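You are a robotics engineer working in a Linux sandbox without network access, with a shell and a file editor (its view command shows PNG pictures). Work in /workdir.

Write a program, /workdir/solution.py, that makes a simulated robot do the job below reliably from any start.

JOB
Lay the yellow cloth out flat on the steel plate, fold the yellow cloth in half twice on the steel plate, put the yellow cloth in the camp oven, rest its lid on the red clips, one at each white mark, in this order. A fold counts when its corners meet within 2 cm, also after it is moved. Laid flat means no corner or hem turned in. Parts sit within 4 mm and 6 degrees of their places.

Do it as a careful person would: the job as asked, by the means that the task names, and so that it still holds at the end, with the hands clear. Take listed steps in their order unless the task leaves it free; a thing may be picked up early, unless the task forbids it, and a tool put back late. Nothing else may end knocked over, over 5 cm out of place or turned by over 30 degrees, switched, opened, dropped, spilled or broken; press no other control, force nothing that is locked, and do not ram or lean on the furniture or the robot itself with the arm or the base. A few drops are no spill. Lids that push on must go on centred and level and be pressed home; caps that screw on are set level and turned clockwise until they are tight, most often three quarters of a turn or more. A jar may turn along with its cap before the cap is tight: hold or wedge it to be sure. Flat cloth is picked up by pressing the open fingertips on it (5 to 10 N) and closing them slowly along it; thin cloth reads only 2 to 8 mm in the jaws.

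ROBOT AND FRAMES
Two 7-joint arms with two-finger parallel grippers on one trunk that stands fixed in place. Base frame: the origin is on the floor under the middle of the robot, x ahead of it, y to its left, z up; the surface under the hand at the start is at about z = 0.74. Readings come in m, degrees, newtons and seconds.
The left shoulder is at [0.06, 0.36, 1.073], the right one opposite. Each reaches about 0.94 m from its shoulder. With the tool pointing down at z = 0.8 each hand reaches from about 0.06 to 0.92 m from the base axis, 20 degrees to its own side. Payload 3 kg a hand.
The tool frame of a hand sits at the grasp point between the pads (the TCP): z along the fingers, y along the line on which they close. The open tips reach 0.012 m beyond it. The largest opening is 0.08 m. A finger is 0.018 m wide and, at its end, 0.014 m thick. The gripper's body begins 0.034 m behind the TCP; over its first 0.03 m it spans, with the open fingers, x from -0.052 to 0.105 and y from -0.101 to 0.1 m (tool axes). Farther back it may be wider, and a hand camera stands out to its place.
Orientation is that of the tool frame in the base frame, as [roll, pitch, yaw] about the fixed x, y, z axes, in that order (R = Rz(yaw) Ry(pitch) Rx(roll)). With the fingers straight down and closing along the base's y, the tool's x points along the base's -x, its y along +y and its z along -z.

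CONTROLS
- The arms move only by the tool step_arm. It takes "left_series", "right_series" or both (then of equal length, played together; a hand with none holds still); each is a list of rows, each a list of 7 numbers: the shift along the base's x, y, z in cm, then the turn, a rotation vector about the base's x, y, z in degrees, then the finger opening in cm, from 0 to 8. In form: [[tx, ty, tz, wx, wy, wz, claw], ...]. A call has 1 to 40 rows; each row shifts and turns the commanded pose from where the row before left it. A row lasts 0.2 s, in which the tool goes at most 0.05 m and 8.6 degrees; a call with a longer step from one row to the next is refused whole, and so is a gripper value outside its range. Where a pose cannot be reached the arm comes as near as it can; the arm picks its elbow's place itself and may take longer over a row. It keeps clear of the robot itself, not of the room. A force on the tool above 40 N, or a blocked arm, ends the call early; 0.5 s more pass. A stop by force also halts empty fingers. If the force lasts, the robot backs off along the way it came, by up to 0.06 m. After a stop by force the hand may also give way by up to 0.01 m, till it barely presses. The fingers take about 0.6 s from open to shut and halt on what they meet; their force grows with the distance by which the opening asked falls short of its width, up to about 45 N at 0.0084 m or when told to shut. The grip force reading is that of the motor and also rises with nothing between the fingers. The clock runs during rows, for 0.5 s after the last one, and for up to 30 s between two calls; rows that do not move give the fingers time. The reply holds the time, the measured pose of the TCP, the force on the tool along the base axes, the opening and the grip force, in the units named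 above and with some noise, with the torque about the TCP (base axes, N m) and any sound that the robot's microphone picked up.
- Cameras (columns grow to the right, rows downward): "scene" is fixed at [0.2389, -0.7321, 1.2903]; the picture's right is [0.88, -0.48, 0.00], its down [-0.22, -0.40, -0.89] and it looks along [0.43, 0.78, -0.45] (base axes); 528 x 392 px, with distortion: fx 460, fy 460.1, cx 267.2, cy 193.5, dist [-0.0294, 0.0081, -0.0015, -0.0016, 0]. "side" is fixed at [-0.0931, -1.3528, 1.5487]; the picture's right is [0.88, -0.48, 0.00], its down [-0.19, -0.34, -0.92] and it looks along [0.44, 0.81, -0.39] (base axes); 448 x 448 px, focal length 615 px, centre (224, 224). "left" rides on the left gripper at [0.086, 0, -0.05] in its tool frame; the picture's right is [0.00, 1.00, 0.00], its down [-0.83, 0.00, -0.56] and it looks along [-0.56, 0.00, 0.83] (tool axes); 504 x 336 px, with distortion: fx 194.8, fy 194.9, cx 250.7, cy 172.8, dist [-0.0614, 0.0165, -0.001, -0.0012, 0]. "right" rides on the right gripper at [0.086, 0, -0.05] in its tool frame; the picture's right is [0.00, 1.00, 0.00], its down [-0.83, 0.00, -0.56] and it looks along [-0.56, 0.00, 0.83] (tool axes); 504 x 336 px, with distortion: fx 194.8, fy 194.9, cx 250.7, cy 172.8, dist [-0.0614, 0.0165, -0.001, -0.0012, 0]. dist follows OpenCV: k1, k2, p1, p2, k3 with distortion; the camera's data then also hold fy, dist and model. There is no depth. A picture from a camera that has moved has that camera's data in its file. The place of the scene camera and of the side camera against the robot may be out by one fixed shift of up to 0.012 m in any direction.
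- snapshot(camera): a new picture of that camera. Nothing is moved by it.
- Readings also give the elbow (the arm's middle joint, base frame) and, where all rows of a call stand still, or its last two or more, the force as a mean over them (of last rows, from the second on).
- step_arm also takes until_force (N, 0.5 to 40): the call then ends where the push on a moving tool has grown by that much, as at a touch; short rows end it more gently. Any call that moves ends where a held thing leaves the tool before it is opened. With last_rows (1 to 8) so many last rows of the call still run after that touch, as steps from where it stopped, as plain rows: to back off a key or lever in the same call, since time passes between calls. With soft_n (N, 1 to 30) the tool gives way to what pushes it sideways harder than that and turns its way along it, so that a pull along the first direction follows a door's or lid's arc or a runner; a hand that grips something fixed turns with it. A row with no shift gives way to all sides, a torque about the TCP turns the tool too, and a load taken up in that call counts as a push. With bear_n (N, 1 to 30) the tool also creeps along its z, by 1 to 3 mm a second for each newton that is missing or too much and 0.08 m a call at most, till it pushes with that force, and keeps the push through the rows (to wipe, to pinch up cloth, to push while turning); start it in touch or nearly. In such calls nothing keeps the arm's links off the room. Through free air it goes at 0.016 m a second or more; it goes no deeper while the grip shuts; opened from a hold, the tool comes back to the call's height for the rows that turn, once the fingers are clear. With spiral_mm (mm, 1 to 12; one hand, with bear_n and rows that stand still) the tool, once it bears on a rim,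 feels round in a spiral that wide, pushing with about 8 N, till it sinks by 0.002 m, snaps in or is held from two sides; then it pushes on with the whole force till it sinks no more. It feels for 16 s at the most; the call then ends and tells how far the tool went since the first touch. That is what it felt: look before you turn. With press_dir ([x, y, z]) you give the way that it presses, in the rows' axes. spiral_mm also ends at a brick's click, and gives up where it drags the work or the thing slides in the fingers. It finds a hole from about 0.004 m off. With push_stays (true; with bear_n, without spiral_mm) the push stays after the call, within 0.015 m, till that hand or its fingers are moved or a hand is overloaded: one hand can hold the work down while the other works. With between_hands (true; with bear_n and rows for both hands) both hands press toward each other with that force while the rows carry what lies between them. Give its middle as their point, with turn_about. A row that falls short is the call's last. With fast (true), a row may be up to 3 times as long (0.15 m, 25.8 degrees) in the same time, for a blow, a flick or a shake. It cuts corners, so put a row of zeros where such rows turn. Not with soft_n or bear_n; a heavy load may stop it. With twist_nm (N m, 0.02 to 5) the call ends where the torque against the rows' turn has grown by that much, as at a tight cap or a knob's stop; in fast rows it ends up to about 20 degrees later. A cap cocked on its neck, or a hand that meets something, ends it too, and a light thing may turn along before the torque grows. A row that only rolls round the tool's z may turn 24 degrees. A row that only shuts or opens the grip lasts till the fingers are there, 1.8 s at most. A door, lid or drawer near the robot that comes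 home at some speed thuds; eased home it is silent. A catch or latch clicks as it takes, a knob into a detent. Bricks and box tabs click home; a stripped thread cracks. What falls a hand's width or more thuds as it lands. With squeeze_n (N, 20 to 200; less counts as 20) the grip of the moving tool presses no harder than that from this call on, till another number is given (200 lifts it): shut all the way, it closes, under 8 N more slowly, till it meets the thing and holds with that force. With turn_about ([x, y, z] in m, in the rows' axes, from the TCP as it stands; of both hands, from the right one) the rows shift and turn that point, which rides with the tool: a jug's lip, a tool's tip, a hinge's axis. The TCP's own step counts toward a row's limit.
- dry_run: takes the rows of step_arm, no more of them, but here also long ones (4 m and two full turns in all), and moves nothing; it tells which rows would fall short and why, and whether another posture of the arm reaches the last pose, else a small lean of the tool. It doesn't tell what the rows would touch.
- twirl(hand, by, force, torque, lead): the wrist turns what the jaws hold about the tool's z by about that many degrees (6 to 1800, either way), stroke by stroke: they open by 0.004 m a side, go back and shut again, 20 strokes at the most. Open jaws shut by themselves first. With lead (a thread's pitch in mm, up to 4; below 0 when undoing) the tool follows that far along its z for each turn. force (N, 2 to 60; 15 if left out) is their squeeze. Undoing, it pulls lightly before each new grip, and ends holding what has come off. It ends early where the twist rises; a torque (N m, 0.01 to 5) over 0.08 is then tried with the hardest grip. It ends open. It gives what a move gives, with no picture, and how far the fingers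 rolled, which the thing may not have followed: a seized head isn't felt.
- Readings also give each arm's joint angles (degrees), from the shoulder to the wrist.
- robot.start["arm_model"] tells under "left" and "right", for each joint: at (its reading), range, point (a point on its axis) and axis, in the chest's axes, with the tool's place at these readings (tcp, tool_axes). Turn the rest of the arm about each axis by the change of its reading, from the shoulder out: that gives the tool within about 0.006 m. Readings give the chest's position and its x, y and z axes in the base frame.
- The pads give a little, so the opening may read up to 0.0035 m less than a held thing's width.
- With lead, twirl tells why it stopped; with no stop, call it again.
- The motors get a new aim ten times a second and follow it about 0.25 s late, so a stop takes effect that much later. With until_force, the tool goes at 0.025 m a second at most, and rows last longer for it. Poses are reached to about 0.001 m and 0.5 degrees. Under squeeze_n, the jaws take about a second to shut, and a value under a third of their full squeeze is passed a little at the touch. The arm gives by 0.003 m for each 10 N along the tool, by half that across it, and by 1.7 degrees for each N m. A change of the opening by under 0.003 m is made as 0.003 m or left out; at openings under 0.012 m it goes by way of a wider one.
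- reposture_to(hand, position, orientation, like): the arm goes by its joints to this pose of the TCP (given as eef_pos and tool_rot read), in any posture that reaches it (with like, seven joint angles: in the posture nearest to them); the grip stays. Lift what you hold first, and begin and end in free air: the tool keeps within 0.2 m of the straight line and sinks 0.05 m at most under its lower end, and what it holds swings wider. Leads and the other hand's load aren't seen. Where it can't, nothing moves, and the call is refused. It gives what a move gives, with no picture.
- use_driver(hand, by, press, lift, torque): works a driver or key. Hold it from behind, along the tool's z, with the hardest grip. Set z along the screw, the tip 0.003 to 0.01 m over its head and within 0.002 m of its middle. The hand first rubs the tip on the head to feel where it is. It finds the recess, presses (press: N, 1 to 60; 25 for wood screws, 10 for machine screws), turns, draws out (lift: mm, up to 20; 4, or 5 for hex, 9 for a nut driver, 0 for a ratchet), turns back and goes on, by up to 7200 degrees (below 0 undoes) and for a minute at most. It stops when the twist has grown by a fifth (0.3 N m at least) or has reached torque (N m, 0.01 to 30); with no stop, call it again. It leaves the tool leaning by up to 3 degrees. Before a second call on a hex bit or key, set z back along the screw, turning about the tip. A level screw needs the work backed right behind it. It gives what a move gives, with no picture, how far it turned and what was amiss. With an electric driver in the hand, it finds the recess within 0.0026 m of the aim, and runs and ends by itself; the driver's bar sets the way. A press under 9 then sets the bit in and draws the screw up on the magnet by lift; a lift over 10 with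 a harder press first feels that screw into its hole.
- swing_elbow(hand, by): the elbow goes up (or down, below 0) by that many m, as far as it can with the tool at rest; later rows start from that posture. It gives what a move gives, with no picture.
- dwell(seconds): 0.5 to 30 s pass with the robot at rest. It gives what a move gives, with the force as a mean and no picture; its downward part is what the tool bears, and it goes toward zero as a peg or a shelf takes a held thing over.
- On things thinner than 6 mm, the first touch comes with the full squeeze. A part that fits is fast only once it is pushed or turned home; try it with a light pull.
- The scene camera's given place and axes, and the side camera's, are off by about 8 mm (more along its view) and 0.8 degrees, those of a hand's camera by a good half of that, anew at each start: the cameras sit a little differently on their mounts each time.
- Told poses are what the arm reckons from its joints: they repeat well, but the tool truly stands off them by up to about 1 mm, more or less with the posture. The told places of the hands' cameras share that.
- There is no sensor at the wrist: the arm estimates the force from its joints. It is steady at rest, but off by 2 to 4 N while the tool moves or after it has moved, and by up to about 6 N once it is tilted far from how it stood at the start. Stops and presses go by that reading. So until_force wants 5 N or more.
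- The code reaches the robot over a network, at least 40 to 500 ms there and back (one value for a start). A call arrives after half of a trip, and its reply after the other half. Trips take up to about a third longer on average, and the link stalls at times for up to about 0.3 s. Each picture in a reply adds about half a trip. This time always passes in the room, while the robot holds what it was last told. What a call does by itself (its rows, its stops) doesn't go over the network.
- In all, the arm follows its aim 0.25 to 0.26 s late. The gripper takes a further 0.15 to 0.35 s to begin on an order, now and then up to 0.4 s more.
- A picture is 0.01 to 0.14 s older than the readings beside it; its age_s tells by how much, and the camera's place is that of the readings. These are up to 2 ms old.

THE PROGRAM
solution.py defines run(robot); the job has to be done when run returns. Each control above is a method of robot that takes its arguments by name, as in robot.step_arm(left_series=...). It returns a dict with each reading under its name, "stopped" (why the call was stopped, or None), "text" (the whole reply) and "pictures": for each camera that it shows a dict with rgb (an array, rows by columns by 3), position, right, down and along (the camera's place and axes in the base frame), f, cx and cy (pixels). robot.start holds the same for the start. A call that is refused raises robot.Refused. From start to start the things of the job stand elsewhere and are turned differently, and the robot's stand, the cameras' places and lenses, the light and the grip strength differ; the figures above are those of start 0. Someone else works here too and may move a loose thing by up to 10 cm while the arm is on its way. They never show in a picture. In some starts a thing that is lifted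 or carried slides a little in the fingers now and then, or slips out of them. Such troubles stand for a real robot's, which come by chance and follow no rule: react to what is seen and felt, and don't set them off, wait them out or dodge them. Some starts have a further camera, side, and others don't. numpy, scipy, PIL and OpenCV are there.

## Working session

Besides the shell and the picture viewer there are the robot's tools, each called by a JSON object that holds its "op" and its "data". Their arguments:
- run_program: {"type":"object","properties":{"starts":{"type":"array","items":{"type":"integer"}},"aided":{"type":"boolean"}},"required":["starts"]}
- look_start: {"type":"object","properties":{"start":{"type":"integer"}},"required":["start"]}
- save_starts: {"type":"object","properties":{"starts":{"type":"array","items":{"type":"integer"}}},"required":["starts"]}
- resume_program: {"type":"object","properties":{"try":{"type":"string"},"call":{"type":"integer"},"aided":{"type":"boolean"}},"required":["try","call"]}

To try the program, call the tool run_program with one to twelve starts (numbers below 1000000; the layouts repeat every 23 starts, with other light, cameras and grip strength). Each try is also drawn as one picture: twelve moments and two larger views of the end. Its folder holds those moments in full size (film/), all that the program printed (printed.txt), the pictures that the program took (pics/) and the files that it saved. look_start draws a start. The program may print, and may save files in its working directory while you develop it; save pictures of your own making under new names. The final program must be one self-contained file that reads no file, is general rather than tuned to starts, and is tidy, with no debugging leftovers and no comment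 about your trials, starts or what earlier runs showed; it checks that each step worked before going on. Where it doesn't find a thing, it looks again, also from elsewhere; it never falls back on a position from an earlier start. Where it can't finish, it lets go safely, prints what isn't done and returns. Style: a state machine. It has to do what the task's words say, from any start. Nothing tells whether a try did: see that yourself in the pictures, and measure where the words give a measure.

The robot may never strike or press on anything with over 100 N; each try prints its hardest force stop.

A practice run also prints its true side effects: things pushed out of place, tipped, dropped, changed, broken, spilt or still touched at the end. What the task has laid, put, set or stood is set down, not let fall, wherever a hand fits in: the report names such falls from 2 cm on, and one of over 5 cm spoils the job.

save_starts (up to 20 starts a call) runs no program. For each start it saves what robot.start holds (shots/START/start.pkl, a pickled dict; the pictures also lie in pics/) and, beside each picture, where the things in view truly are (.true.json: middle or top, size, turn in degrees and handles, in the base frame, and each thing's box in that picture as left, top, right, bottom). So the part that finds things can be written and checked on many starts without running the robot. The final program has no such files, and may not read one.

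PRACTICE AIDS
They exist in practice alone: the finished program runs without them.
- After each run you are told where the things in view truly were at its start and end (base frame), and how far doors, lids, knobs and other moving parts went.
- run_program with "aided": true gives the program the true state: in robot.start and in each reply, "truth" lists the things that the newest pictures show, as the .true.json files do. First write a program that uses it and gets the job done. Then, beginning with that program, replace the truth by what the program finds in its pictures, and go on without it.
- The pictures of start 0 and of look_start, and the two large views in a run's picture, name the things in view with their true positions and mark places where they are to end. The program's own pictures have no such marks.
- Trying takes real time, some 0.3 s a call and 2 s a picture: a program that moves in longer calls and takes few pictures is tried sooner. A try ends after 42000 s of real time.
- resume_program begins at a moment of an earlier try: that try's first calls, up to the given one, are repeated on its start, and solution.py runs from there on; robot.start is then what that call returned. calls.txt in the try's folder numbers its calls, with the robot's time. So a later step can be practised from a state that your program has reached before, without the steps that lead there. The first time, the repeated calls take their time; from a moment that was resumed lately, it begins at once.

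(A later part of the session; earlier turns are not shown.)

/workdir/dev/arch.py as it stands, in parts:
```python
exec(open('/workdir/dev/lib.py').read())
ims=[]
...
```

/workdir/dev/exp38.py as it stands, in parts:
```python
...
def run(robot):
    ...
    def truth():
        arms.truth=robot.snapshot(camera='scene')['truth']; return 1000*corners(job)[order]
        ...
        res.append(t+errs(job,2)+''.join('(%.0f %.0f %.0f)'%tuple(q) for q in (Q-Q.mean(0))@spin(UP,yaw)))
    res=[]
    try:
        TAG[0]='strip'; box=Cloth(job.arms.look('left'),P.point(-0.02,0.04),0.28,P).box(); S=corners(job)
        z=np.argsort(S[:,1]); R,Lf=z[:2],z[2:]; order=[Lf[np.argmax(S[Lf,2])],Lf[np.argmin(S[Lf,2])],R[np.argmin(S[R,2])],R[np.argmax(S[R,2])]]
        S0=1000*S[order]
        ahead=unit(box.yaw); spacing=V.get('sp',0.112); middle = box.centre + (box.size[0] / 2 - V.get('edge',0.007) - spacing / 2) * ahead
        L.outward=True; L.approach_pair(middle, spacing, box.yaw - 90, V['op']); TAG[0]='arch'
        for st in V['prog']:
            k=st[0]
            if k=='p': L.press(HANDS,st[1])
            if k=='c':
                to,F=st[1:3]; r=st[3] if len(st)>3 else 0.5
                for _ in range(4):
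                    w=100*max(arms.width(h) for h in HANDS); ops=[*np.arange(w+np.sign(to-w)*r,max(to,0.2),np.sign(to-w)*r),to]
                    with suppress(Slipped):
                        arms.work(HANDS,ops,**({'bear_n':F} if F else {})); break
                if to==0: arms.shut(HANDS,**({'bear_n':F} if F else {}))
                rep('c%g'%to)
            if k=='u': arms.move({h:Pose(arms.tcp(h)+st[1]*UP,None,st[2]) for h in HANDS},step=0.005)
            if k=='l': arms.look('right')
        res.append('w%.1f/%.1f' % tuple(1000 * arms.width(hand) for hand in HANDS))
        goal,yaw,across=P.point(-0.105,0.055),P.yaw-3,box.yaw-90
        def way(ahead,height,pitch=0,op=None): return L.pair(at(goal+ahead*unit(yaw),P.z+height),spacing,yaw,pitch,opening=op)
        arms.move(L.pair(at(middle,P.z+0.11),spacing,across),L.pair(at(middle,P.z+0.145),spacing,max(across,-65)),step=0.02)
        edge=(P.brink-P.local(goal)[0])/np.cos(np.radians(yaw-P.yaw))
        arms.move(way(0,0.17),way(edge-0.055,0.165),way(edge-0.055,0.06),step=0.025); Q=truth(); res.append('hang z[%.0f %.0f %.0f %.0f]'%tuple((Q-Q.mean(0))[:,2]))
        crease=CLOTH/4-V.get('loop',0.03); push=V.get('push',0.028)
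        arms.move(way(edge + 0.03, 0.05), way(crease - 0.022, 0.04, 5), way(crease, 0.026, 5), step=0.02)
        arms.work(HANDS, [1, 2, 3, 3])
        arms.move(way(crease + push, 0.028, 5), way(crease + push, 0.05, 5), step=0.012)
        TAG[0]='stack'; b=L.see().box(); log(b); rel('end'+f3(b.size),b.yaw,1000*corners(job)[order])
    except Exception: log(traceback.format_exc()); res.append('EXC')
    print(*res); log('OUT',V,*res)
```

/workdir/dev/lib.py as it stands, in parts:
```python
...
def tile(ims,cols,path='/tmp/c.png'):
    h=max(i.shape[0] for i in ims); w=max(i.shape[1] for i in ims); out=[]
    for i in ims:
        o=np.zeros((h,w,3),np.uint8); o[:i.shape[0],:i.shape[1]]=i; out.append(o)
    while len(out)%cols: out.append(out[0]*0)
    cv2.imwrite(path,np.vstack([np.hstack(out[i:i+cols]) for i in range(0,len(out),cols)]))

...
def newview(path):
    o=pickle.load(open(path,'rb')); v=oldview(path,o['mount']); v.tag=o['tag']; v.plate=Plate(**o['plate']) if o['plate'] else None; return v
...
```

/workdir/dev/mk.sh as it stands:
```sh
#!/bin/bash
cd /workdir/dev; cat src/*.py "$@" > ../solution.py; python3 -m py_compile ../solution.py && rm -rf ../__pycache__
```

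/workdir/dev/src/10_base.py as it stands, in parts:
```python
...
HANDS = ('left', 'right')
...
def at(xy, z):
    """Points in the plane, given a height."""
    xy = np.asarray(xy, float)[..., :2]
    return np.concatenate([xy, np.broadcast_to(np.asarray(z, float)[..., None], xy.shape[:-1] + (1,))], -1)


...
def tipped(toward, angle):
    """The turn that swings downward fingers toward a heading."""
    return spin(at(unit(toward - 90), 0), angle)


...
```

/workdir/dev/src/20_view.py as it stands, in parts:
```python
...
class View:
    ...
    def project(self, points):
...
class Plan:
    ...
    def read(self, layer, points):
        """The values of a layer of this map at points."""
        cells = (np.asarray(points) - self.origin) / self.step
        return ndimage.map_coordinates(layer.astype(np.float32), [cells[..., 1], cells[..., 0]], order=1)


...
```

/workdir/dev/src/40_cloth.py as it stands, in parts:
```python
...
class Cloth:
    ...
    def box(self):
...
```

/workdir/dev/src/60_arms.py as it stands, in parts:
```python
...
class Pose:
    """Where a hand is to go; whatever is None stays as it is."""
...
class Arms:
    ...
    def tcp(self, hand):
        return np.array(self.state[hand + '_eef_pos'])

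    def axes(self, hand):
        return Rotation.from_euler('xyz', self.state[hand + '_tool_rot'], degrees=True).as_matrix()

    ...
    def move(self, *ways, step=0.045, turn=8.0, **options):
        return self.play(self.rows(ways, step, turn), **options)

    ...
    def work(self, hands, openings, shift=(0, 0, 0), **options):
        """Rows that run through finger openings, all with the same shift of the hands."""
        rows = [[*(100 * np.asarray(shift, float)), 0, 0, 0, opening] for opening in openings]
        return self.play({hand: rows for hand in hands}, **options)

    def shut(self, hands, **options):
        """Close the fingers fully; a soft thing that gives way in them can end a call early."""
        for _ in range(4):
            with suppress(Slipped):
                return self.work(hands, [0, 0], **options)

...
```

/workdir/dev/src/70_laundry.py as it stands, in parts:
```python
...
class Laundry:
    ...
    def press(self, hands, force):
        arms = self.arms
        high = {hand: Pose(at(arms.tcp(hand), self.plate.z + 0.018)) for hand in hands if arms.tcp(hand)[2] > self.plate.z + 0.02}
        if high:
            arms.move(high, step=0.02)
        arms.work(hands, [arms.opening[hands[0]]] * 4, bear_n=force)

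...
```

{"op": "resume_program", "data": {"try": "097_start21", "call": 208, "aided": true}}

```text
start 21: the program ran to its end; ended at 452 s after 28 calls; force stops 0; side effects: none; picture: runs/106_start21/film.png
truly, at the start (base frame, m): yellow cloth middle [0.676, 0.537, 0.759], its own corners [[0.671, 0.546, 0.741], [0.682, 0.451, 0.746], [0.697, 0.456, 0.763], [0.602, 0.611, 0.741]], 29% lying open; steel plate top [0.765, 0.085, 0.74], turned -90.0 degrees; oven top [0.805, -0.227, 0.766], turned -91.0 degrees; camp oven middle [0.805, -0.227, 0.786], turned -91.0 degrees; rim clip middle [0.615, -0.127, 0.76], turned -93.0 degrees; rim clip middle [0.612, -0.181, 0.76], turned -93.0 degrees; rim clip middle [0.609, -0.235, 0.76], turned -93.0 degrees; rim clip middle [0.607, -0.289, 0.76], turned -93.0 degrees; rim clip middle [0.604, -0.342, 0.76], turned -93.0 degrees; camp oven lid middle [0.949, 0.467, 0.766], turned -82.0 degrees; clip board middle [0.609, -0.235, 0.752], turned -93.0 degrees
truly, at the end (base frame, m): yellow cloth middle [0.662, 0.134, 0.747], its own corners [[0.605, 0.064, 0.741], [0.589, 0.087, 0.741], [0.582, 0.087, 0.742], [0.582, 0.088, 0.749]], 27% lying open; steel plate top [0.765, 0.085, 0.74], turned -90.0 degrees; oven top [0.805, -0.227, 0.766], turned -91.0 degrees; camp oven middle [0.805, -0.227, 0.786], turned -91.0 degrees; rim clip middle [0.615, -0.127, 0.76], turned -93.0 degrees; rim clip middle [0.612, -0.181, 0.76], turned -93.0 degrees; rim clip middle [0.609, -0.235, 0.76], turned -93.0 degrees; rim clip middle [0.607, -0.289, 0.76], turned -93.0 degrees; rim clip middle [0.604, -0.342, 0.76], turned -93.0 degrees; camp oven lid middle [0.949, 0.467, 0.766], turned -82.0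 degrees; clip board middle [0.609, -0.235, 0.752], turned -93.0 degrees
c4[19 19 25 25] c2[29 29 35 35] c0[31 29 41 41] w3.1/4.7 end(142 145)[34](-13 11 6)(-13 10 -1)(13 -10 -2)(13 -10 -2)
```

{"op": "resume_program", "data": {"try": "097_start21", "call": 208, "aided": true}}

```text
start 21: the program ran to its end; ended at 412 s after 13 calls; force stops 0; side effects: ov cloth is still touched; picture: runs/107_start21/film.png
truly, at the start (base frame, m): yellow cloth middle [0.676, 0.537, 0.759], its own corners [[0.671, 0.546, 0.741], [0.682, 0.451, 0.746], [0.697, 0.456, 0.763], [0.602, 0.611, 0.741]], 29% lying open; steel plate top [0.765, 0.085, 0.74], turned -90.0 degrees; oven top [0.805, -0.227, 0.766], turned -91.0 degrees; camp oven middle [0.805, -0.227, 0.786], turned -91.0 degrees; rim clip middle [0.615, -0.127, 0.76], turned -93.0 degrees; rim clip middle [0.612, -0.181, 0.76], turned -93.0 degrees; rim clip middle [0.609, -0.235, 0.76], turned -93.0 degrees; rim clip middle [0.607, -0.289, 0.76], turned -93.0 degrees; rim clip middle [0.604, -0.342, 0.76], turned -93.0 degrees; camp oven lid middle [0.949, 0.467, 0.766], turned -82.0 degrees; clip board middle [0.609, -0.235, 0.752], turned -93.0 degrees
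truly, at the end (base frame, m): yellow cloth middle [0.662, 0.126, 0.743], its own corners [[0.592, 0.005, 0.742], [0.598, 0.0, 0.741], [0.598, 0.254, 0.741], [0.596, 0.246, 0.748]], 46% lying open; steel plate top [0.765, 0.085, 0.74], turned -90.0 degrees; oven top [0.805, -0.227, 0.766], turned -91.0 degrees; camp oven middle [0.805, -0.227, 0.786], turned -91.0 degrees; rim clip middle [0.615, -0.127, 0.76], turned -93.0 degrees; rim clip middle [0.612, -0.181, 0.76], turned -93.0 degrees; rim clip middle [0.609, -0.235, 0.76], turned -93.0 degrees; rim clip middle [0.607, -0.289, 0.76], turned -93.0 degrees; rim clip middle [0.604, -0.342, 0.76], turned -93.0 degrees; camp oven lid middle [0.949, 0.467, 0.766], turned -82.0 degrees; clip board middle [0.609, -0.235, 0.752], turned -93.0 degrees; camp oven leaflet middle [1.103, 0.012, 0.873], turned -87.0 degrees; burner head middle [0.875, 0.075, 0.388], turned -90.0 degrees; gas knob middle [0.875, 0.14, 0.381], turned -90.0 degrees; pot support middle [0.865, -0.002, 0.4], turned -90.0 degrees; pot support middle [0.915, -0.002, 0.4], turned -90.0 degrees
c2[6 2 16 16] EXC
```

```bash
cd /workdir/dev; python3 - <<'E'
s=open('exp38.py').read()
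s=s.replace("step=0.025)\n","step=0.025); Q=truth(); res.append('hang z[%.0f %.0f %.0f %.0f]'%tuple((Q-Q.mean(0))[:,2]))\n")
open('exp38.py','w').write(s)
E
./mk.sh tail0.py exp38.py; cat > queue.txt <<'E'
dict(s=19,op=6,prog=[('p',10),('c',2.2,10),('l',),('u',0.004,None),('l',),('c',0,0),('l',)])
dict(s=11,op=6,prog=[('p',10),('c',2.2,10),('l',),('u',0.004,None),('l',),('c',0,0),('l',)])
dict(s=21,op=6,prog=[('p',10),('c',2.2,10),('l',),('u',0.004,None),('l',),('c',0,0),('l',)])
E
```

```text
(no output)
```

{"op": "resume_program", "data": {"try": "097_start19", "call": 236, "aided": true}}

```text
start 19: the program ran to its end; ended at 533 s after 31 calls; force stops 0; side effects: none; picture: runs/108_start19/film.png
truly, at the start (base frame, m): yellow cloth middle [0.676, 0.537, 0.759], its own corners [[0.672, 0.545, 0.741], [0.682, 0.451, 0.746], [0.697, 0.455, 0.763], [0.602, 0.611, 0.741]], 29% lying open; steel plate top [0.765, 0.085, 0.74], turned -90.0 degrees; oven top [0.843, -0.197, 0.766], turned -85.0 degrees; camp oven middle [0.843, -0.197, 0.786], turned -85.0 degrees; rim clip middle [0.621, -0.13, 0.76], turned -96.0 degrees; rim clip middle [0.615, -0.184, 0.76], turned -96.0 degrees; rim clip middle [0.609, -0.238, 0.76], turned -96.0 degrees; rim clip middle [0.603, -0.291, 0.76], turned -96.0 degrees; rim clip middle [0.597, -0.345, 0.76], turned -96.0 degrees; camp oven lid middle [0.91, 0.46, 0.766], turned -97.0 degrees; clip board middle [0.609, -0.238, 0.752], turned -96.0 degrees
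truly, at the end (base frame, m): yellow cloth middle [0.666, 0.135, 0.745], its own corners [[0.593, 0.072, 0.743], [0.603, 0.072, 0.741], [0.599, 0.071, 0.742], [0.583, 0.1, 0.742]], 27% lying open; steel plate top [0.765, 0.085, 0.74], turned -90.0 degrees; oven top [0.843, -0.197, 0.766], turned -85.0 degrees; camp oven middle [0.843, -0.197, 0.786], turned -85.0 degrees; rim clip middle [0.621, -0.13, 0.76], turned -96.0 degrees; rim clip middle [0.615, -0.184, 0.76], turned -96.0 degrees; rim clip middle [0.609, -0.238, 0.76], turned -96.0 degrees; rim clip middle [0.603, -0.291, 0.76], turned -96.0 degrees; rim clip middle [0.597, -0.345, 0.76], turned -96.0 degrees; camp oven lid middle [0.91, 0.46, 0.766], turned -97.0 degrees; clip board middle [0.609, -0.238, 0.752], turned -96.0 degrees
c2.2[16 15 20 20] c0[21 21 25 25] w3.4/12.0 hang z[2 -10 2 4] end(143 143)[34](-1 -7 1)(-14 20 0)(5 -7 0)(9 -6 -1)
```

{"op": "resume_program", "data": {"try": "097_start11", "call": 186, "aided": true}}

```text
start 11: the program ran to its end; ended at 382 s after 31 calls; force stops 0; side effects: none; picture: runs/109_start11/film.png
truly, at the start (base frame, m): yellow cloth middle [0.676, 0.537, 0.759], its own corners [[0.672, 0.545, 0.741], [0.682, 0.451, 0.746], [0.697, 0.455, 0.763], [0.602, 0.611, 0.741]], 29% lying open; steel plate top [0.765, 0.085, 0.74], turned -90.0 degrees; oven top [0.811, -0.261, 0.766], turned -90.0 degrees; camp oven middle [0.811, -0.261, 0.786], turned -90.0 degrees; rim clip middle [0.617, -0.127, 0.76], turned -97.0 degrees; rim clip middle [0.61, -0.181, 0.76], turned -97.0 degrees; rim clip middle [0.603, -0.234, 0.76], turned -97.0 degrees; rim clip middle [0.596, -0.288, 0.76], turned -97.0 degrees; rim clip middle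 [0.589, -0.342, 0.76], turned -97.0 degrees; camp oven lid middle [0.919, 0.459, 0.766], turned -94.0 degrees; clip board middle [0.603, -0.234, 0.752], turned -97.0 degrees
truly, at the end (base frame, m): yellow cloth middle [0.666, 0.126, 0.745], its own corners [[0.596, 0.076, 0.741], [0.594, 0.065, 0.741], [0.593, 0.064, 0.742], [0.606, 0.068, 0.741]], 25% lying open; steel plate top [0.765, 0.085, 0.74], turned -90.0 degrees; oven top [0.811, -0.261, 0.766], turned -90.0 degrees; camp oven middle [0.811, -0.261, 0.786], turned -90.0 degrees; rim clip middle [0.617, -0.127, 0.76], turned -97.0 degrees; rim clip middle [0.61, -0.181, 0.76], turned -97.0 degrees; rim clip middle [0.603, -0.234, 0.76], turned -97.0 degrees; rim clip middle [0.596, -0.288, 0.76], turned -97.0 degrees; rim clip middle [0.589, -0.342, 0.76], turned -97.0 degrees; camp oven lid middle [0.919, 0.459, 0.766], turned -94.0 degrees; clip board middle [0.603, -0.234, 0.752], turned -97.0 degrees
c2.2[17 17 21 23] c0[28 28 31 33] w2.6/3.9 hang z[-0 -1 -2 4] end(139 139)[14](-4 -5 1)(-3 -3 -0)(-2 8 -0)(9 0 -0)
```

{"op": "resume_program", "data": {"try": "097_start21", "call": 208, "aided": true}}

```text
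start 21: the program ran to its end; ended at 442 s after 31 calls; force stops 0; side effects: none; picture: runs/110_start21/film.png
truly, at the start (base frame, m): yellow cloth middle [0.676, 0.537, 0.759], its own corners [[0.671, 0.546, 0.741], [0.682, 0.451, 0.746], [0.697, 0.456, 0.763], [0.602, 0.611, 0.741]], 29% lying open; steel plate top [0.765, 0.085, 0.74], turned -90.0 degrees; oven top [0.805, -0.227, 0.766], turned -91.0 degrees; camp oven middle [0.805, -0.227, 0.786], turned -91.0 degrees; rim clip middle [0.615, -0.127, 0.76], turned -93.0 degrees; rim clip middle [0.612, -0.181, 0.76], turned -93.0 degrees; rim clip middle [0.609, -0.235, 0.76], turned -93.0 degrees; rim clip middle [0.607, -0.289, 0.76], turned -93.0 degrees; rim clip middle [0.604, -0.342, 0.76], turned -93.0 degrees; camp oven lid middle [0.949, 0.467, 0.766], turned -82.0 degrees; clip board middle [0.609, -0.235, 0.752], turned -93.0 degrees
truly, at the end (base frame, m): yellow cloth middle [0.664, 0.13, 0.745], its own corners [[0.601, 0.078, 0.741], [0.585, 0.092, 0.742], [0.587, 0.071, 0.741], [0.588, 0.07, 0.75]], 27% lying open; steel plate top [0.765, 0.085, 0.74], turned -90.0 degrees; oven top [0.805, -0.227, 0.766], turned -91.0 degrees; camp oven middle [0.805, -0.227, 0.786], turned -91.0 degrees; rim clip middle [0.615, -0.127, 0.76], turned -93.0 degrees; rim clip middle [0.612, -0.181, 0.76], turned -93.0 degrees; rim clip middle [0.609, -0.235, 0.76], turned -93.0 degrees; rim clip middle [0.607, -0.289, 0.76], turned -93.0 degrees; rim clip middle [0.604, -0.342, 0.76], turned -93.0 degrees; camp oven lid middle [0.949, 0.467, 0.766], turned -82.0 degrees; clip board middle [0.609, -0.235, 0.752], turned -93.0 degrees
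c2.2[18 18 25 25] c0[27 24 33 33] w2.3/3.5 hang z[8 -5 -1 -1] end(142 146)[24](-6 -5 7)(-7 -4 -2)(6 5 -2)(6 5 -2)
```

```bash
cd /workdir/dev; cat arch.py; cat > /tmp/a.py <<'E'
exec(open('/workdir/dev/lib.py').read())
ims=[]
for r in sys.argv[1:]:
    for f in sorted(glob.glob('/workdir/runs/%s_start*/v*.pkl'%r)):
        v=newview(f)
        if v.tag=='arch':
            px=v.project(v.tcp[None])[0].astype(int); im=v.rgb[:,:,::-1]
            c=im[max(0,px[1]-75):px[1]+45,px[0]-90:px[0]+90]; c=cv2.resize(c,None,fx=2.6,fy=2.6,interpolation=cv2.INTER_CUBIC); cv2.putText(c,r+f[-7:-4],(3,14),0,0.5,(0,255,255)); ims.append(c)
tile(ims,3)
E
python3 /tmp/a.py 108 109 110 099
```

```text
exec(open('/workdir/dev/lib.py').read())
ims=[]
for d in sys.argv[2:]:
    for f in sorted(glob.glob('/workdir/runs/%s*/v*.pkl'%d)):
        o=pickle.load(open(f,'rb'))
        if o['tag']=='arch' or (o['tag']=='fold_again' and 'right' in o['pictures']):
            im=cv2.resize(list(o['pictures'].values())[0]['rgb'][130:290,72:372,::-1][::-1,::-1],(450,240),interpolation=cv2.INTER_CUBIC); cv2.putText(im,f.split('/')[-2].replace('start','')+' '+f[-7:-4],(3,12),0,0.45,(0,255,255)); ims.append(im)
tile(ims,int(sys.argv[1]))
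```

View /tmp/c.png

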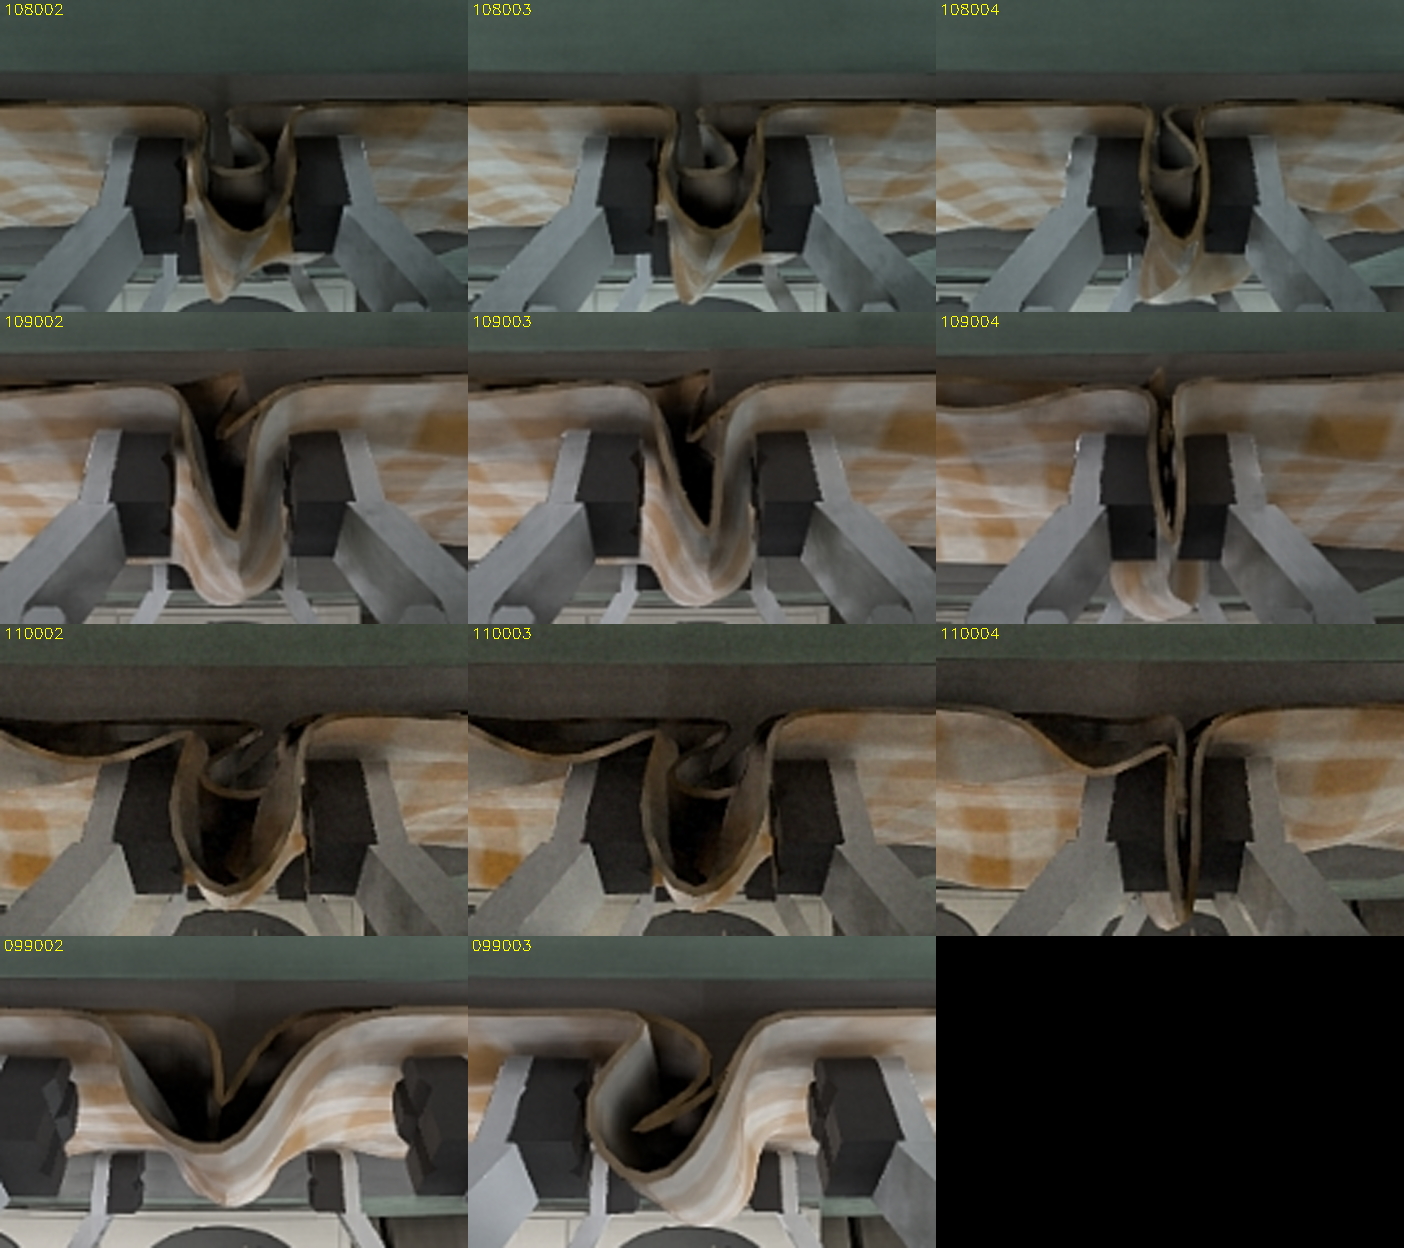

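```bash
cd /workdir/dev; wc -l exp2[7-9].py exp3[0-4].py; cat exp33.py | cut -c1-260; echo ------; cat exp34.py | cut -c1-260; for r in 07 08; do for d in ../runs/$r*; do echo "$(basename $d): $(head -c 330 $d/printed.txt | tr '\n' '|')"; done; done | cut -c1-250 | head -40
```

```text
   19 exp27.py
    9 exp28.py
   20 exp29.py
   42 exp30.py
   23 exp31.py
   18 exp32.py
   18 exp33.py
   29 exp34.py
  178 total
def run(robot):
    V=pop(); job=restore(robot,V['run']); L=job.laundry; P=job.plate; arms=job.arms
    try:
        TAG[0]='strip'; box=Cloth(job.arms.look('left'),P.point(-0.02,0.04),0.28,P).box(); S=corners(job)
        z=np.argsort(S[:,1]); R,Lf=z[:2],z[2:]; order=[Lf[np.argmax(S[Lf,2])],Lf[np.argmin(S[Lf,2])],R[np.argmin(S[R,2])],R[np.argmax(S[R,2])]]
        ahead=unit(box.yaw); spacing=V['sp']; middle = box.centre + (box.size[0] / 2 - V['edge'] - spacing / 2) * ahead
        L.outward=True; L.approach_pair(middle, spacing, box.yaw - 90, V['op']); L.press(HANDS,3)
        arms.move({'right':Pose(arms.tcp('right')+V['hover']*UP)})
        L.pinch(('left',)); l0,r0,a0=arms.tcp('left'),arms.tcp('right'),arms.axes('left'); n=0; TAG[0]='arch'
        for dl,hl,roll,dr in V['way']:
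            arms.move({'left':Pose(l0+at(dl*ahead,hl)/1000,tipped(box.yaw+180,roll)@a0),'right':Pose(r0+at(dr*ahead,0)/1000)},step=0.005,turn=2)
            arms.look('right')
        L.pinch(('right',),force=4); arms.look('right')
        w = '%.1f/%.1f' % tuple(1000 * arms.width(hand) for hand in HANDS)
        L.lay_halves(middle, box.yaw - 90, spacing, 0.02, P.point(-0.105, 0.055), P.yaw - 3)
        TAG[0]='stack'; b=L.see().box(); log(b); Q=1000*corners(job)[order]
        print(w,errs(job,2),*np.round((Q-Q.mean(0))@spin(UP,b.yaw)).astype(int),f3(b.size))
    except Exception: log(traceback.format_exc()); print('EXC')
------
def run(robot):
    V=pop(); job=restore(robot,V['run']); L=job.laundry; P=job.plate; arms=job.arms; v=V.get('v',0.01)
    def rep(t):
        Q=corners(job)[order]; print(t,*[f3(np.r_[P.local(q)-[P.brink,v],q[2]-P.z]) for q in Q],true(job,'yellow cloth')['top_z'])
    def tips(u,h,tilt,opening=None):
        axes=tipped(P.yaw,tilt)@tool(P.yaw+90)
        return {'right':Pose(L.spot(P.brink+u,v+V['dv'],h)-TIP*axes[:,2],axes,opening)}
    try:
        if 'order' not in V:
            TAG[0]='strip'; box=Cloth(arms.look('left'),P.point(-0.02,0.04),0.28,P).box(); S=corners(job)
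            z=np.argsort(S[:,1]); R,Lf=z[:2],z[2:]; order=[Lf[np.argmax(S[Lf,2])],Lf[np.argmin(S[Lf,2])],R[np.argmin(S[R,2])],R[np.argmax(S[R,2])]]
            print(order); rep('S')
            L.approach('left',Pose(box.centre,tool(box.yaw),8)); L.press(('left',),6); z=arms.tcp('left')[2]
            arms.move({'left':Pose(at(P.point(-0.05,v),z),tool(P.yaw-55))},{'left':Pose(None,tool(P.yaw-90))},{'left':Pose(at(P.point(P.brink-0.028+CLOTH/2,v),z))},step=0.008,turn=4,bear_n=6)
            L.see(); rep('T')
            arms.travel({'left':Pose(L.spot(P.brink+0.07,v+0.26,0.15),tool(P.yaw-90,25),8)}); arms.move({'left':Pose(L.spot(P.brink+0.07,v+0.17,0.07),tool(P.yaw-90,35))})
            arms.travel(tips(0.02,0.15,0,7))
            arms.move(tips(-0.02,0.07,50),tips(-0.035,0.003,50),step=0.03)
            arms.arrive(tips(0.012,0.001,50),step=0.012)
            with suppress(Slipped): arms.move(tips(-0.003,0.005,50,0),step=0.002)
            arms.shut(('right',)); TAG[0]='side'; arms.look('left'); rep('C %.1f'%(1000*arms.width('right')))
            arms.move(tips(0.02,0.065,38),tips(0.06,0.15,15),tips(0.09,0.26,0),tips(0.02,0.28,0),tips(-0.055,0.27,0),tips(-0.055,0.12,0),step=0.025,turn=5)
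            robot.dwell(seconds=0.5)
        else: order=V['order']
        TAG[0]='side'
        for w in V['way']:
            arms.move(tips(w[0]/1000,w[1]/1000,*w[2:]),step=0.015,turn=5); arms.look('left'); rep(str(w))
        TAG[0]='stack'; arms.move(tips(0,0.1,30)); b=L.see().box(); log(b); rep('F2'+errs(job,2))
    except Exception: log(traceback.format_exc()); print('EXC')
070_start0: sw [-51, 29, 62, 119, -65, 29, -124] (700 -256 989) (234 -461 1330)|a [-54, 12, 60, 143, -89, 12, -92] (549 -238 913) (181 -405 1373)|a [-52, 42, 43, 128, -125, 20, -82] (591 -348 780) (264 -527 1266)|a [-64, 14, 56, 141, -75, 6, -119] (5
071_start9: 3.9/2.3 [87] [ 21. -37.   2.] [-21.  32.  -1.] [-22.  38.  -1.] [ 23. -34.  -1.] (172 153)|
072_start9: 2.9/2.1 [68] [ 17. -25.   2.] [-17.  26.   0.] [-19.  28.  -1.] [ 20. -28.  -1.] (168 144)|
073_start9: EXC|
074_start9: EXC|
075_start9: EXC|
076_start9: 2.9/2.1 [73] [ 18. -28.   2.] [-20.  29.   1.] [-22.  28.  -1.] [ 24. -29.  -1.] (170 147)|
077_start9: 2.3/2.1 [202] [ 19. -91.   3.] [-23.  68.  -1.] [-16. 108.  -1.] [ 21. -86.  -1.] (168 196)|
078_start9: 2.9/4.2 [16] [-3. -0.  6.] [-1.  0.  0.] [-6. -0. -3.] [10.  0. -3.] (143 140)|
079_start9: F2 2.9/3.9 [20] [-1 -3  5] [ 0 -1  0] [-9  7 -2] [ 9 -2 -2]|EXC|
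080_start10: F2 3.1/5.0 [19] [-3  3  6] [-7  4  0] [ 3 -1 -2] [ 8 -6 -3]|EXC|
081_start9: S0  [284] [-2  7  4] [-13   8   7] 0.756|S1  [283] [0 6 4] [-13   9   7] 0.756|F2 2.9/3.9 [22] [ 0 -4  5] [ 2 -1  0] [-10   9  -2] [ 8 -3 -2] 0.759|C2 2.9/3.9 [23] [ 1 -4  6] [ 2 -1  0] [-11   9  -2] [ 8 -3 -2] 0.762|off 2.9/3.9 [23] [ 1 
082_start10: S0  [275] [-3 -1  6] [-4 -3  1] 0.756|S1  [276] [-3 -1  6] [-3 -4  1] 0.751|F2 4.2/6.7 [24] [-4  3  6] [-11   7  -2] [ 6 -4 -2] [ 9 -6 -2] 0.755|C2 4.2/6.7 [23] [-3  3  6] [-11   7  -2] [ 6 -4 -2] [ 8 -6 -2] 0.754|off 4.2/6.7 [23] [-3  4
083_start9: F2 4.4/2.6 [70] [ 19 -24   2] [-21  23   0] [-23  26  -1] [ 25 -25  -1] 0.769|
084_start10: F2 4.8/4.2 [12] [ 1 -2  7] [-3 -1 -1] [-2  5 -2] [ 5 -1 -3] 0.754|
085_start9: 2.9/2.3 [85] [ 21 -28   2] [-15  11  -1] [-30  39  -1] [ 24 -22  -1] (170 154)|
086_start10: [np.int64(3), np.int64(2), np.int64(1), np.int64(0)]|S (39 165 4) (42 166 -2) (47 -106 -2) (43 -109 -1) 0.756|T (247 67 4) (249 64 -2) (-19 65 -15) (-24 69 -13) 0.755|C 3.1 (239 67 4) (241 64 -2) (-5 37 -19) (-36 59 -4) 0.771|(30, 105, 0
087_start10: [np.int64(3), np.int64(2), np.int64(1), np.int64(0)]|S (39 185 4) (42 186 -2) (47 -86 -2) (43 -89 -1) 0.756|T (246 68 4) (247 65 -2) (-19 62 -17) (-23 66 -16) 0.755|C 3.1 (238 71 4) (242 66 -2) (-17 43 18) (-27 51 32) 0.775|(30, 105, 0) 
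088_start9: [np.int64(2), np.int64(1), np.int64(0), np.int64(3)]|S (34 174 7) (37 167 3) (79 -107 3) (65 -100 10) 0.756|T (243 79 7) (237 77 3) (-30 51 -20) (-30 65 -5) 0.754|C 3.4 (237 81 7) (231 80 3) (-8 52 12) (-21 66 34) 0.772|(30, 105, 0) (16 1
089_start10: [np.int64(3), np.int64(2), np.int64(1), np.int64(0)]|S (39 195 4) (42 196 -2) (47 -76 -2) (43 -79 -1) 0.756|T (247 67 4) (248 64 -2) (-20 63 -15) (-24 67 -13) 0.755|C 7.8 (243 69 4) (246 65 -2) (-24 60 10) (-31 62 18) 0.766|(30, 105, 0) 
```

```bash
cd /workdir/dev; for r in 086 087 088 089 090; do d=$(ls -d ../runs/${r}_*); echo $d; cat $d/printed.txt | tail -n +2 | cut -c1-130; done; cat side.py; python3 side.py 5 087 089 2>&1 | tail -3
```

```text
../runs/086_start10
S (39 165 4) (42 166 -2) (47 -106 -2) (43 -109 -1) 0.756
T (247 67 4) (249 64 -2) (-19 65 -15) (-24 69 -13) 0.755
C 3.1 (239 67 4) (241 64 -2) (-5 37 -19) (-36 59 -4) 0.771
(30, 105, 0) (5 68 -132) (-10 64 -135) (-5 17 102) (19 64 136) 0.881
(195, 100, 5) (21 70 -2) (21 69 -0) (159 16 95) (177 62 128) 0.875
(145, 100, 15) (21 70 -2) (21 69 -0) (111 14 91) (109 49 116) 0.875
(105, 65, 35) (21 70 -2) (21 69 -0) (75 14 44) (65 41 57) 0.836
(75, 35, 45) (21 70 -2) (21 69 -0) (52 16 9) (36 49 25) 0.804
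(57, 16, 45) (21 70 -2) (21 68 -0) (49 17 -0) (25 54 4) 0.783
(62, 22, 45, 1.6) (21 70 -2) (21 68 -0) (50 17 -0) (28 49 1) 0.787
(35, 35, 45) (21 70 -2) (21 69 -0) (46 20 2) (28 66 1) 0.761
F2[56] (21 70 -2) (21 69 -0) (46 20 2) (28 66 1) 0.761
../runs/087_start10
S (39 185 4) (42 186 -2) (47 -86 -2) (43 -89 -1) 0.756
T (246 68 4) (247 65 -2) (-19 62 -17) (-23 66 -16) 0.755
C 3.1 (238 71 4) (242 66 -2) (-17 43 18) (-27 51 32) 0.775
(30, 105, 0) (6 88 -122) (-19 85 -132) (29 43 126) (34 53 142) 0.885
EXC
../runs/088_start9
S (34 174 7) (37 167 3) (79 -107 3) (65 -100 10) 0.756
T (243 79 7) (237 77 3) (-30 51 -20) (-30 65 -5) 0.754
C 3.4 (237 81 7) (231 80 3) (-8 52 12) (-21 66 34) 0.772
(30, 105, 0) (16 105 -123) (8 102 -118) (30 51 114) (41 63 137) 0.876
EXC
../runs/089_start10
S (39 195 4) (42 196 -2) (47 -76 -2) (43 -79 -1) 0.756
T (247 67 4) (248 64 -2) (-20 63 -15) (-24 67 -13) 0.755
C 7.8 (243 69 4) (246 65 -2) (-24 60 10) (-31 62 18) 0.766
(30, 105, 0) (-14 51 -134) (11 -10 -222) (-12 73 -87) (28 67 130) 0.876
(120, 100, 10) (-6 70 -76) (8 -1 -175) (-16 100 -29) (113 68 125) 0.871
(205, 100, 22) (13 79 -2) (-39 6 -78) (62 101 -1) (191 68 122) 0.87
(155, 100, 22) (13 78 -2) (-37 8 -79) (62 100 -1) (141 66 121) 0.869
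(115, 65, 35) (13 78 -2) (-37 8 -80) (62 100 -1) (95 67 80) 0.83
(80, 35, 45) (13 78 -2) (-37 8 -80) (62 100 -1) (57 66 48) 0.799
(57, 16, 45) (13 78 -2) (-36 8 -81) (61 100 -2) (35 67 27) 0.778
(62, 22, 45, 1.6) (12 78 -2) (-35 8 -81) (61 100 -2) (30 62 19) 0.777
(35, 35, 45) (12 78 -2) (-35 8 -81) (61 100 -2) (3 59 31) 0.79
F2[172] (-6 78 -4) (-19 11 -103) (42 98 5) (-23 -59 -19) 0.776
../runs/090_start9
S (34 184 7) (37 177 3) (79 -97 3) (65 -90 10) 0.756
T (245 73 7) (239 71 3) (-29 51 -20) (-29 65 -3) 0.754
C 3.4 (238 77 7) (231 75 3) (-8 52 12) (-22 66 32) 0.772
(30, 105, 0) (-52 105 -116) (-65 86 -108) (29 51 115) (35 64 138) 0.876
(120, 100, 10) (-8 110 -69) (-18 107 -62) (118 51 110) (120 64 133) 0.871
(205, 100, 22) (20 105 4) (26 101 6) (201 51 109) (197 64 132) 0.87
(155, 100, 22) (20 105 4) (26 101 6) (152 51 108) (148 64 132) 0.87
(115, 65, 35) (20 105 4) (26 101 6) (109 51 73) (101 65 95) 0.833
(80, 35, 45) (20 105 4) (26 101 6) (74 51 41) (62 64 62) 0.8
(57, 16, 45) (20 105 4) (26 101 6) (51 52 23) (38 65 44) 0.782
(62, 22, 45, 1.6) (20 105 4) (26 101 6) (51 52 23) (41 65 40) 0.778
(35, 35, 45) (20 105 4) (26 101 6) (37 46 6) (33 64 24) 0.77
F2[61] (20 105 4) (26 101 6) (37 46 6) (33 64 24) 0.77
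exec(open('/workdir/dev/lib.py').read())
ims=[]
for d in sys.argv[3:]:
    for f in sorted(glob.glob('/workdir/runs/%s*/v*.pkl'%d)):
        o=pickle.load(open(f,'rb'))
        if o['tag'] in sys.argv[2].split(','):
            im=list(o['pictures'].values())[0]['rgb'][:,:,::-1]; im=(im[90:290,100:400][::-1,::-1] if o['tag']=='side' else im[70:270,100:400]).copy(); cv2.putText(im,f.split('/')[-2].replace('start','')+' '+f[-7:-4],(3,12),0,0.45,(0,255,255)); ims.append(im)
tile(ims,int(sys.argv[1]))
    ~~~~^^^^^^^^^^^^^^^^^^^^^^
  File "<string>", line 11, in tile
ValueError: max() iterable argument is empty
```

```bash
cd /workdir/dev; python3 - <<'E'
s=open('exp38.py').read()
s=s.replace("        for st in V['prog']:\n            k=st[0]\n","        H=HANDS\n        for st in V['prog']:\n            k=st[0]\n            if k=='H': H={'l':('left',),'r':('right',),'b':HANDS}[st[1]]\n            if k=='m': arms.move({h:Pose(arms.tcp(h)+at(d[0]*ahead,d[1])/1000,tipped(box.yaw+180,d[2])@arms.axes(h) if len(d)>2 else None) for h,d in zip(HANDS,st[1:]) if d},step=0.005,turn=2)\n")
a,b=s.split("        H=HANDS\n"); b1,b2=b.split("        res.append('w%.1f")
b1=b1.replace("L.press(HANDS","L.press(H").replace("for h in HANDS","for h in H").replace("arms.work(HANDS","arms.work(H").replace("arms.shut(HANDS","arms.shut(H")
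s=a+"        H=HANDS\n"+b1+"        res.append('w%.1f"+b2
s=s.replace("def run(robot):","""def soft(F,to=2.2,u=0.004): return [('p',F),('c',to,F),('u',u,None),('c',0,0)]
def hd(draw=28,lift=12,F=5): return [('p',3),('m',None,(0,3)),('H','l')]+soft(7)+[('m',(draw,4),(draw,0)),('m',(0,lift-4),None),('l',),('H','r'),('p',F),('c',4,F),('l',),('c',2.2,F),('l',),('u',0.004,None),('c',0,0),('l',)]
def run(robot):""")
open('exp38.py','w').write(s)
E
./mk.sh tail0.py exp38.py; cat > queue.txt <<'E'
dict(s=19,op=6,prog=hd())
dict(s=21,op=6,prog=hd())
dict(s=11,op=6,prog=hd())
E
```

```text
(no output)
```

{"op": "resume_program", "data": {"try": "097_start19", "call": 236, "aided": true}}

```text
start 19: the program ran to its end; ended at 557 s after 45 calls; force stops 0; side effects: none; picture: runs/111_start19/film.png
truly, at the start (base frame, m): yellow cloth middle [0.676, 0.537, 0.759], its own corners [[0.672, 0.545, 0.741], [0.682, 0.451, 0.746], [0.697, 0.455, 0.763], [0.602, 0.611, 0.741]], 29% lying open; steel plate top [0.765, 0.085, 0.74], turned -90.0 degrees; oven top [0.843, -0.197, 0.766], turned -85.0 degrees; camp oven middle [0.843, -0.197, 0.786], turned -85.0 degrees; rim clip middle [0.621, -0.13, 0.76], turned -96.0 degrees; rim clip middle [0.615, -0.184, 0.76], turned -96.0 degrees; rim clip middle [0.609, -0.238, 0.76], turned -96.0 degrees; rim clip middle [0.603, -0.291, 0.76], turned -96.0 degrees; rim clip middle [0.597, -0.345, 0.76], turned -96.0 degrees; camp oven lid middle [0.91, 0.46, 0.766], turned -97.0 degrees; clip board middle [0.609, -0.238, 0.752], turned -96.0 degrees
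truly, at the end (base frame, m): yellow cloth middle [0.662, 0.133, 0.744], its own corners [[0.591, 0.071, 0.741], [0.602, 0.07, 0.741], [0.601, 0.067, 0.743], [0.578, 0.087, 0.741]], 27% lying open; steel plate top [0.765, 0.085, 0.74], turned -90.0 degrees; oven top [0.843, -0.197, 0.766], turned -85.0 degrees; camp oven middle [0.843, -0.197, 0.786], turned -85.0 degrees; rim clip middle [0.621, -0.13, 0.76], turned -96.0 degrees; rim clip middle [0.615, -0.184, 0.76], turned -96.0 degrees; rim clip middle [0.609, -0.238, 0.76], turned -96.0 degrees; rim clip middle [0.603, -0.291, 0.76], turned -96.0 degrees; rim clip middle [0.597, -0.345, 0.76], turned -96.0 degrees; camp oven lid middle [0.91, 0.46, 0.766], turned -97.0 degrees; clip board middle [0.609, -0.238, 0.752], turned -96.0 degrees
c2.2[-1 -1 -0 1] c0[2 1 1 2] c4[9 8 11 12] c2.2[17 16 20 20] c0[24 23 23 23] w3.2/11.2 hang z[4 -12 4 4] end(149 138)[31](-2 -3 -0)(-16 12 -0)(8 -6 2)(9 -3 -0)
```

{"op": "resume_program", "data": {"try": "097_start21", "call": 208, "aided": true}}

```text
start 21: the program ran to its end; ended at 469 s after 46 calls; force stops 0; side effects: none; picture: runs/112_start21/film.png
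truly, at the start (base frame, m): yellow cloth middle [0.676, 0.537, 0.759], its own corners [[0.671, 0.546, 0.741], [0.682, 0.451, 0.746], [0.697, 0.456, 0.763], [0.602, 0.611, 0.741]], 29% lying open; steel plate top [0.765, 0.085, 0.74], turned -90.0 degrees; oven top [0.805, -0.227, 0.766], turned -91.0 degrees; camp oven middle [0.805, -0.227, 0.786], turned -91.0 degrees; rim clip middle [0.615, -0.127, 0.76], turned -93.0 degrees; rim clip middle [0.612, -0.181, 0.76], turned -93.0 degrees; rim clip middle [0.609, -0.235, 0.76], turned -93.0 degrees; rim clip middle [0.607, -0.289, 0.76], turned -93.0 degrees; rim clip middle [0.604, -0.342, 0.76], turned -93.0 degrees; camp oven lid middle [0.949, 0.467, 0.766], turned -82.0 degrees; clip board middle [0.609, -0.235, 0.752], turned -93.0 degrees
truly, at the end (base frame, m): yellow cloth middle [0.656, 0.131, 0.745], its own corners [[0.603, 0.054, 0.741], [0.598, 0.061, 0.744], [0.576, 0.083, 0.741], [0.587, 0.077, 0.751]], 28% lying open; steel plate top [0.765, 0.085, 0.74], turned -90.0 degrees; oven top [0.805, -0.227, 0.766], turned -91.0 degrees; camp oven middle [0.805, -0.227, 0.786], turned -91.0 degrees; rim clip middle [0.615, -0.127, 0.76], turned -93.0 degrees; rim clip middle [0.612, -0.181, 0.76], turned -93.0 degrees; rim clip middle [0.609, -0.235, 0.76], turned -93.0 degrees; rim clip middle [0.607, -0.289, 0.76], turned -93.0 degrees; rim clip middle [0.604, -0.342, 0.76], turned -93.0 degrees; camp oven lid middle [0.949, 0.467, 0.766], turned -82.0 degrees; clip board middle [0.609, -0.235, 0.752], turned -93.0 degrees
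c2.2[1 -1 -2 -2] c0[4 1 -3 -3] c4[11 5 7 7] c2.2[18 12 17 17] c0[27 13 31 31] w2.3/3.5 hang z[7 -12 3 3] end(143 153)[40](-6 10 8)(-17 15 -2)(12 -12 -2)(12 -12 -2)
```

{"op": "resume_program", "data": {"try": "097_start11", "call": 186, "aided": true}}

```text
start 11: the program ran to its end; ended at 369 s after 34 calls; force stops 0; side effects: ov cloth is still touched; picture: runs/113_start11/film.png
truly, at the start (base frame, m): yellow cloth middle [0.676, 0.537, 0.759], its own corners [[0.672, 0.545, 0.741], [0.682, 0.451, 0.746], [0.697, 0.455, 0.763], [0.602, 0.611, 0.741]], 29% lying open; steel plate top [0.765, 0.085, 0.74], turned -90.0 degrees; oven top [0.811, -0.261, 0.766], turned -90.0 degrees; camp oven middle [0.811, -0.261, 0.786], turned -90.0 degrees; rim clip middle [0.617, -0.127, 0.76], turned -97.0 degrees; rim clip middle [0.61, -0.181, 0.76], turned -97.0 degrees; rim clip middle [0.603, -0.234, 0.76], turned -97.0 degrees; rim clip middle [0.596, -0.288, 0.76], turned -97.0 degrees; rim clip middle [0.589, -0.342, 0.76], turned -97.0 degrees; camp oven lid middle [0.919, 0.459, 0.766], turned -94.0 degrees; clip board middle [0.603, -0.234, 0.752], turned -97.0 degrees
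truly, at the end (base frame, m): yellow cloth middle [0.65, 0.119, 0.8], its own corners [[0.601, 0.073, 0.741], [0.584, 0.124, 0.742], [0.581, 0.126, 0.742], [0.59, 0.089, 0.742]], 13% lying open; steel plate top [0.765, 0.085, 0.74], turned -90.0 degrees; oven top [0.811, -0.261, 0.766], turned -90.0 degrees; camp oven middle [0.811, -0.261, 0.786], turned -90.0 degrees; rim clip middle [0.617, -0.127, 0.76], turned -97.0 degrees; rim clip middle [0.61, -0.181, 0.76], turned -97.0 degrees; rim clip middle [0.603, -0.234, 0.76], turned -97.0 degrees; rim clip middle [0.596, -0.288, 0.76], turned -97.0 degrees; rim clip middle [0.589, -0.342, 0.76], turned -97.0 degrees; camp oven lid middle [0.919, 0.459, 0.766], turned -94.0 degrees; clip board middle [0.603, -0.234, 0.752], turned -97.0 degrees; camp oven leaflet middle [1.112, 0.023, 0.873], turned -91.0 degrees
c2.2[1 1 0 0] c0[4 5 1 1] c4[21 22 11 12] c2.2[31 33 21 23] c0[40 43 22 30] w2.3/7.8 EXC
```

```bash
cd /workdir/dev; sed -i 's/fx=2.6,fy=2.6/fx=2,fy=2/; s/tile(ims,3)/tile(ims,4)/; s/c=cv2.resize(c,None/c=np.clip(c[::-1,::-1]*(150.\/np.percentile(c,90)),0,255).astype("u1"); c=cv2.resize(c,None/' /tmp/a.py; cp /tmp/a.py ridge.py; python3 ridge.py 111 112 113
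```

```text
(no output)
```

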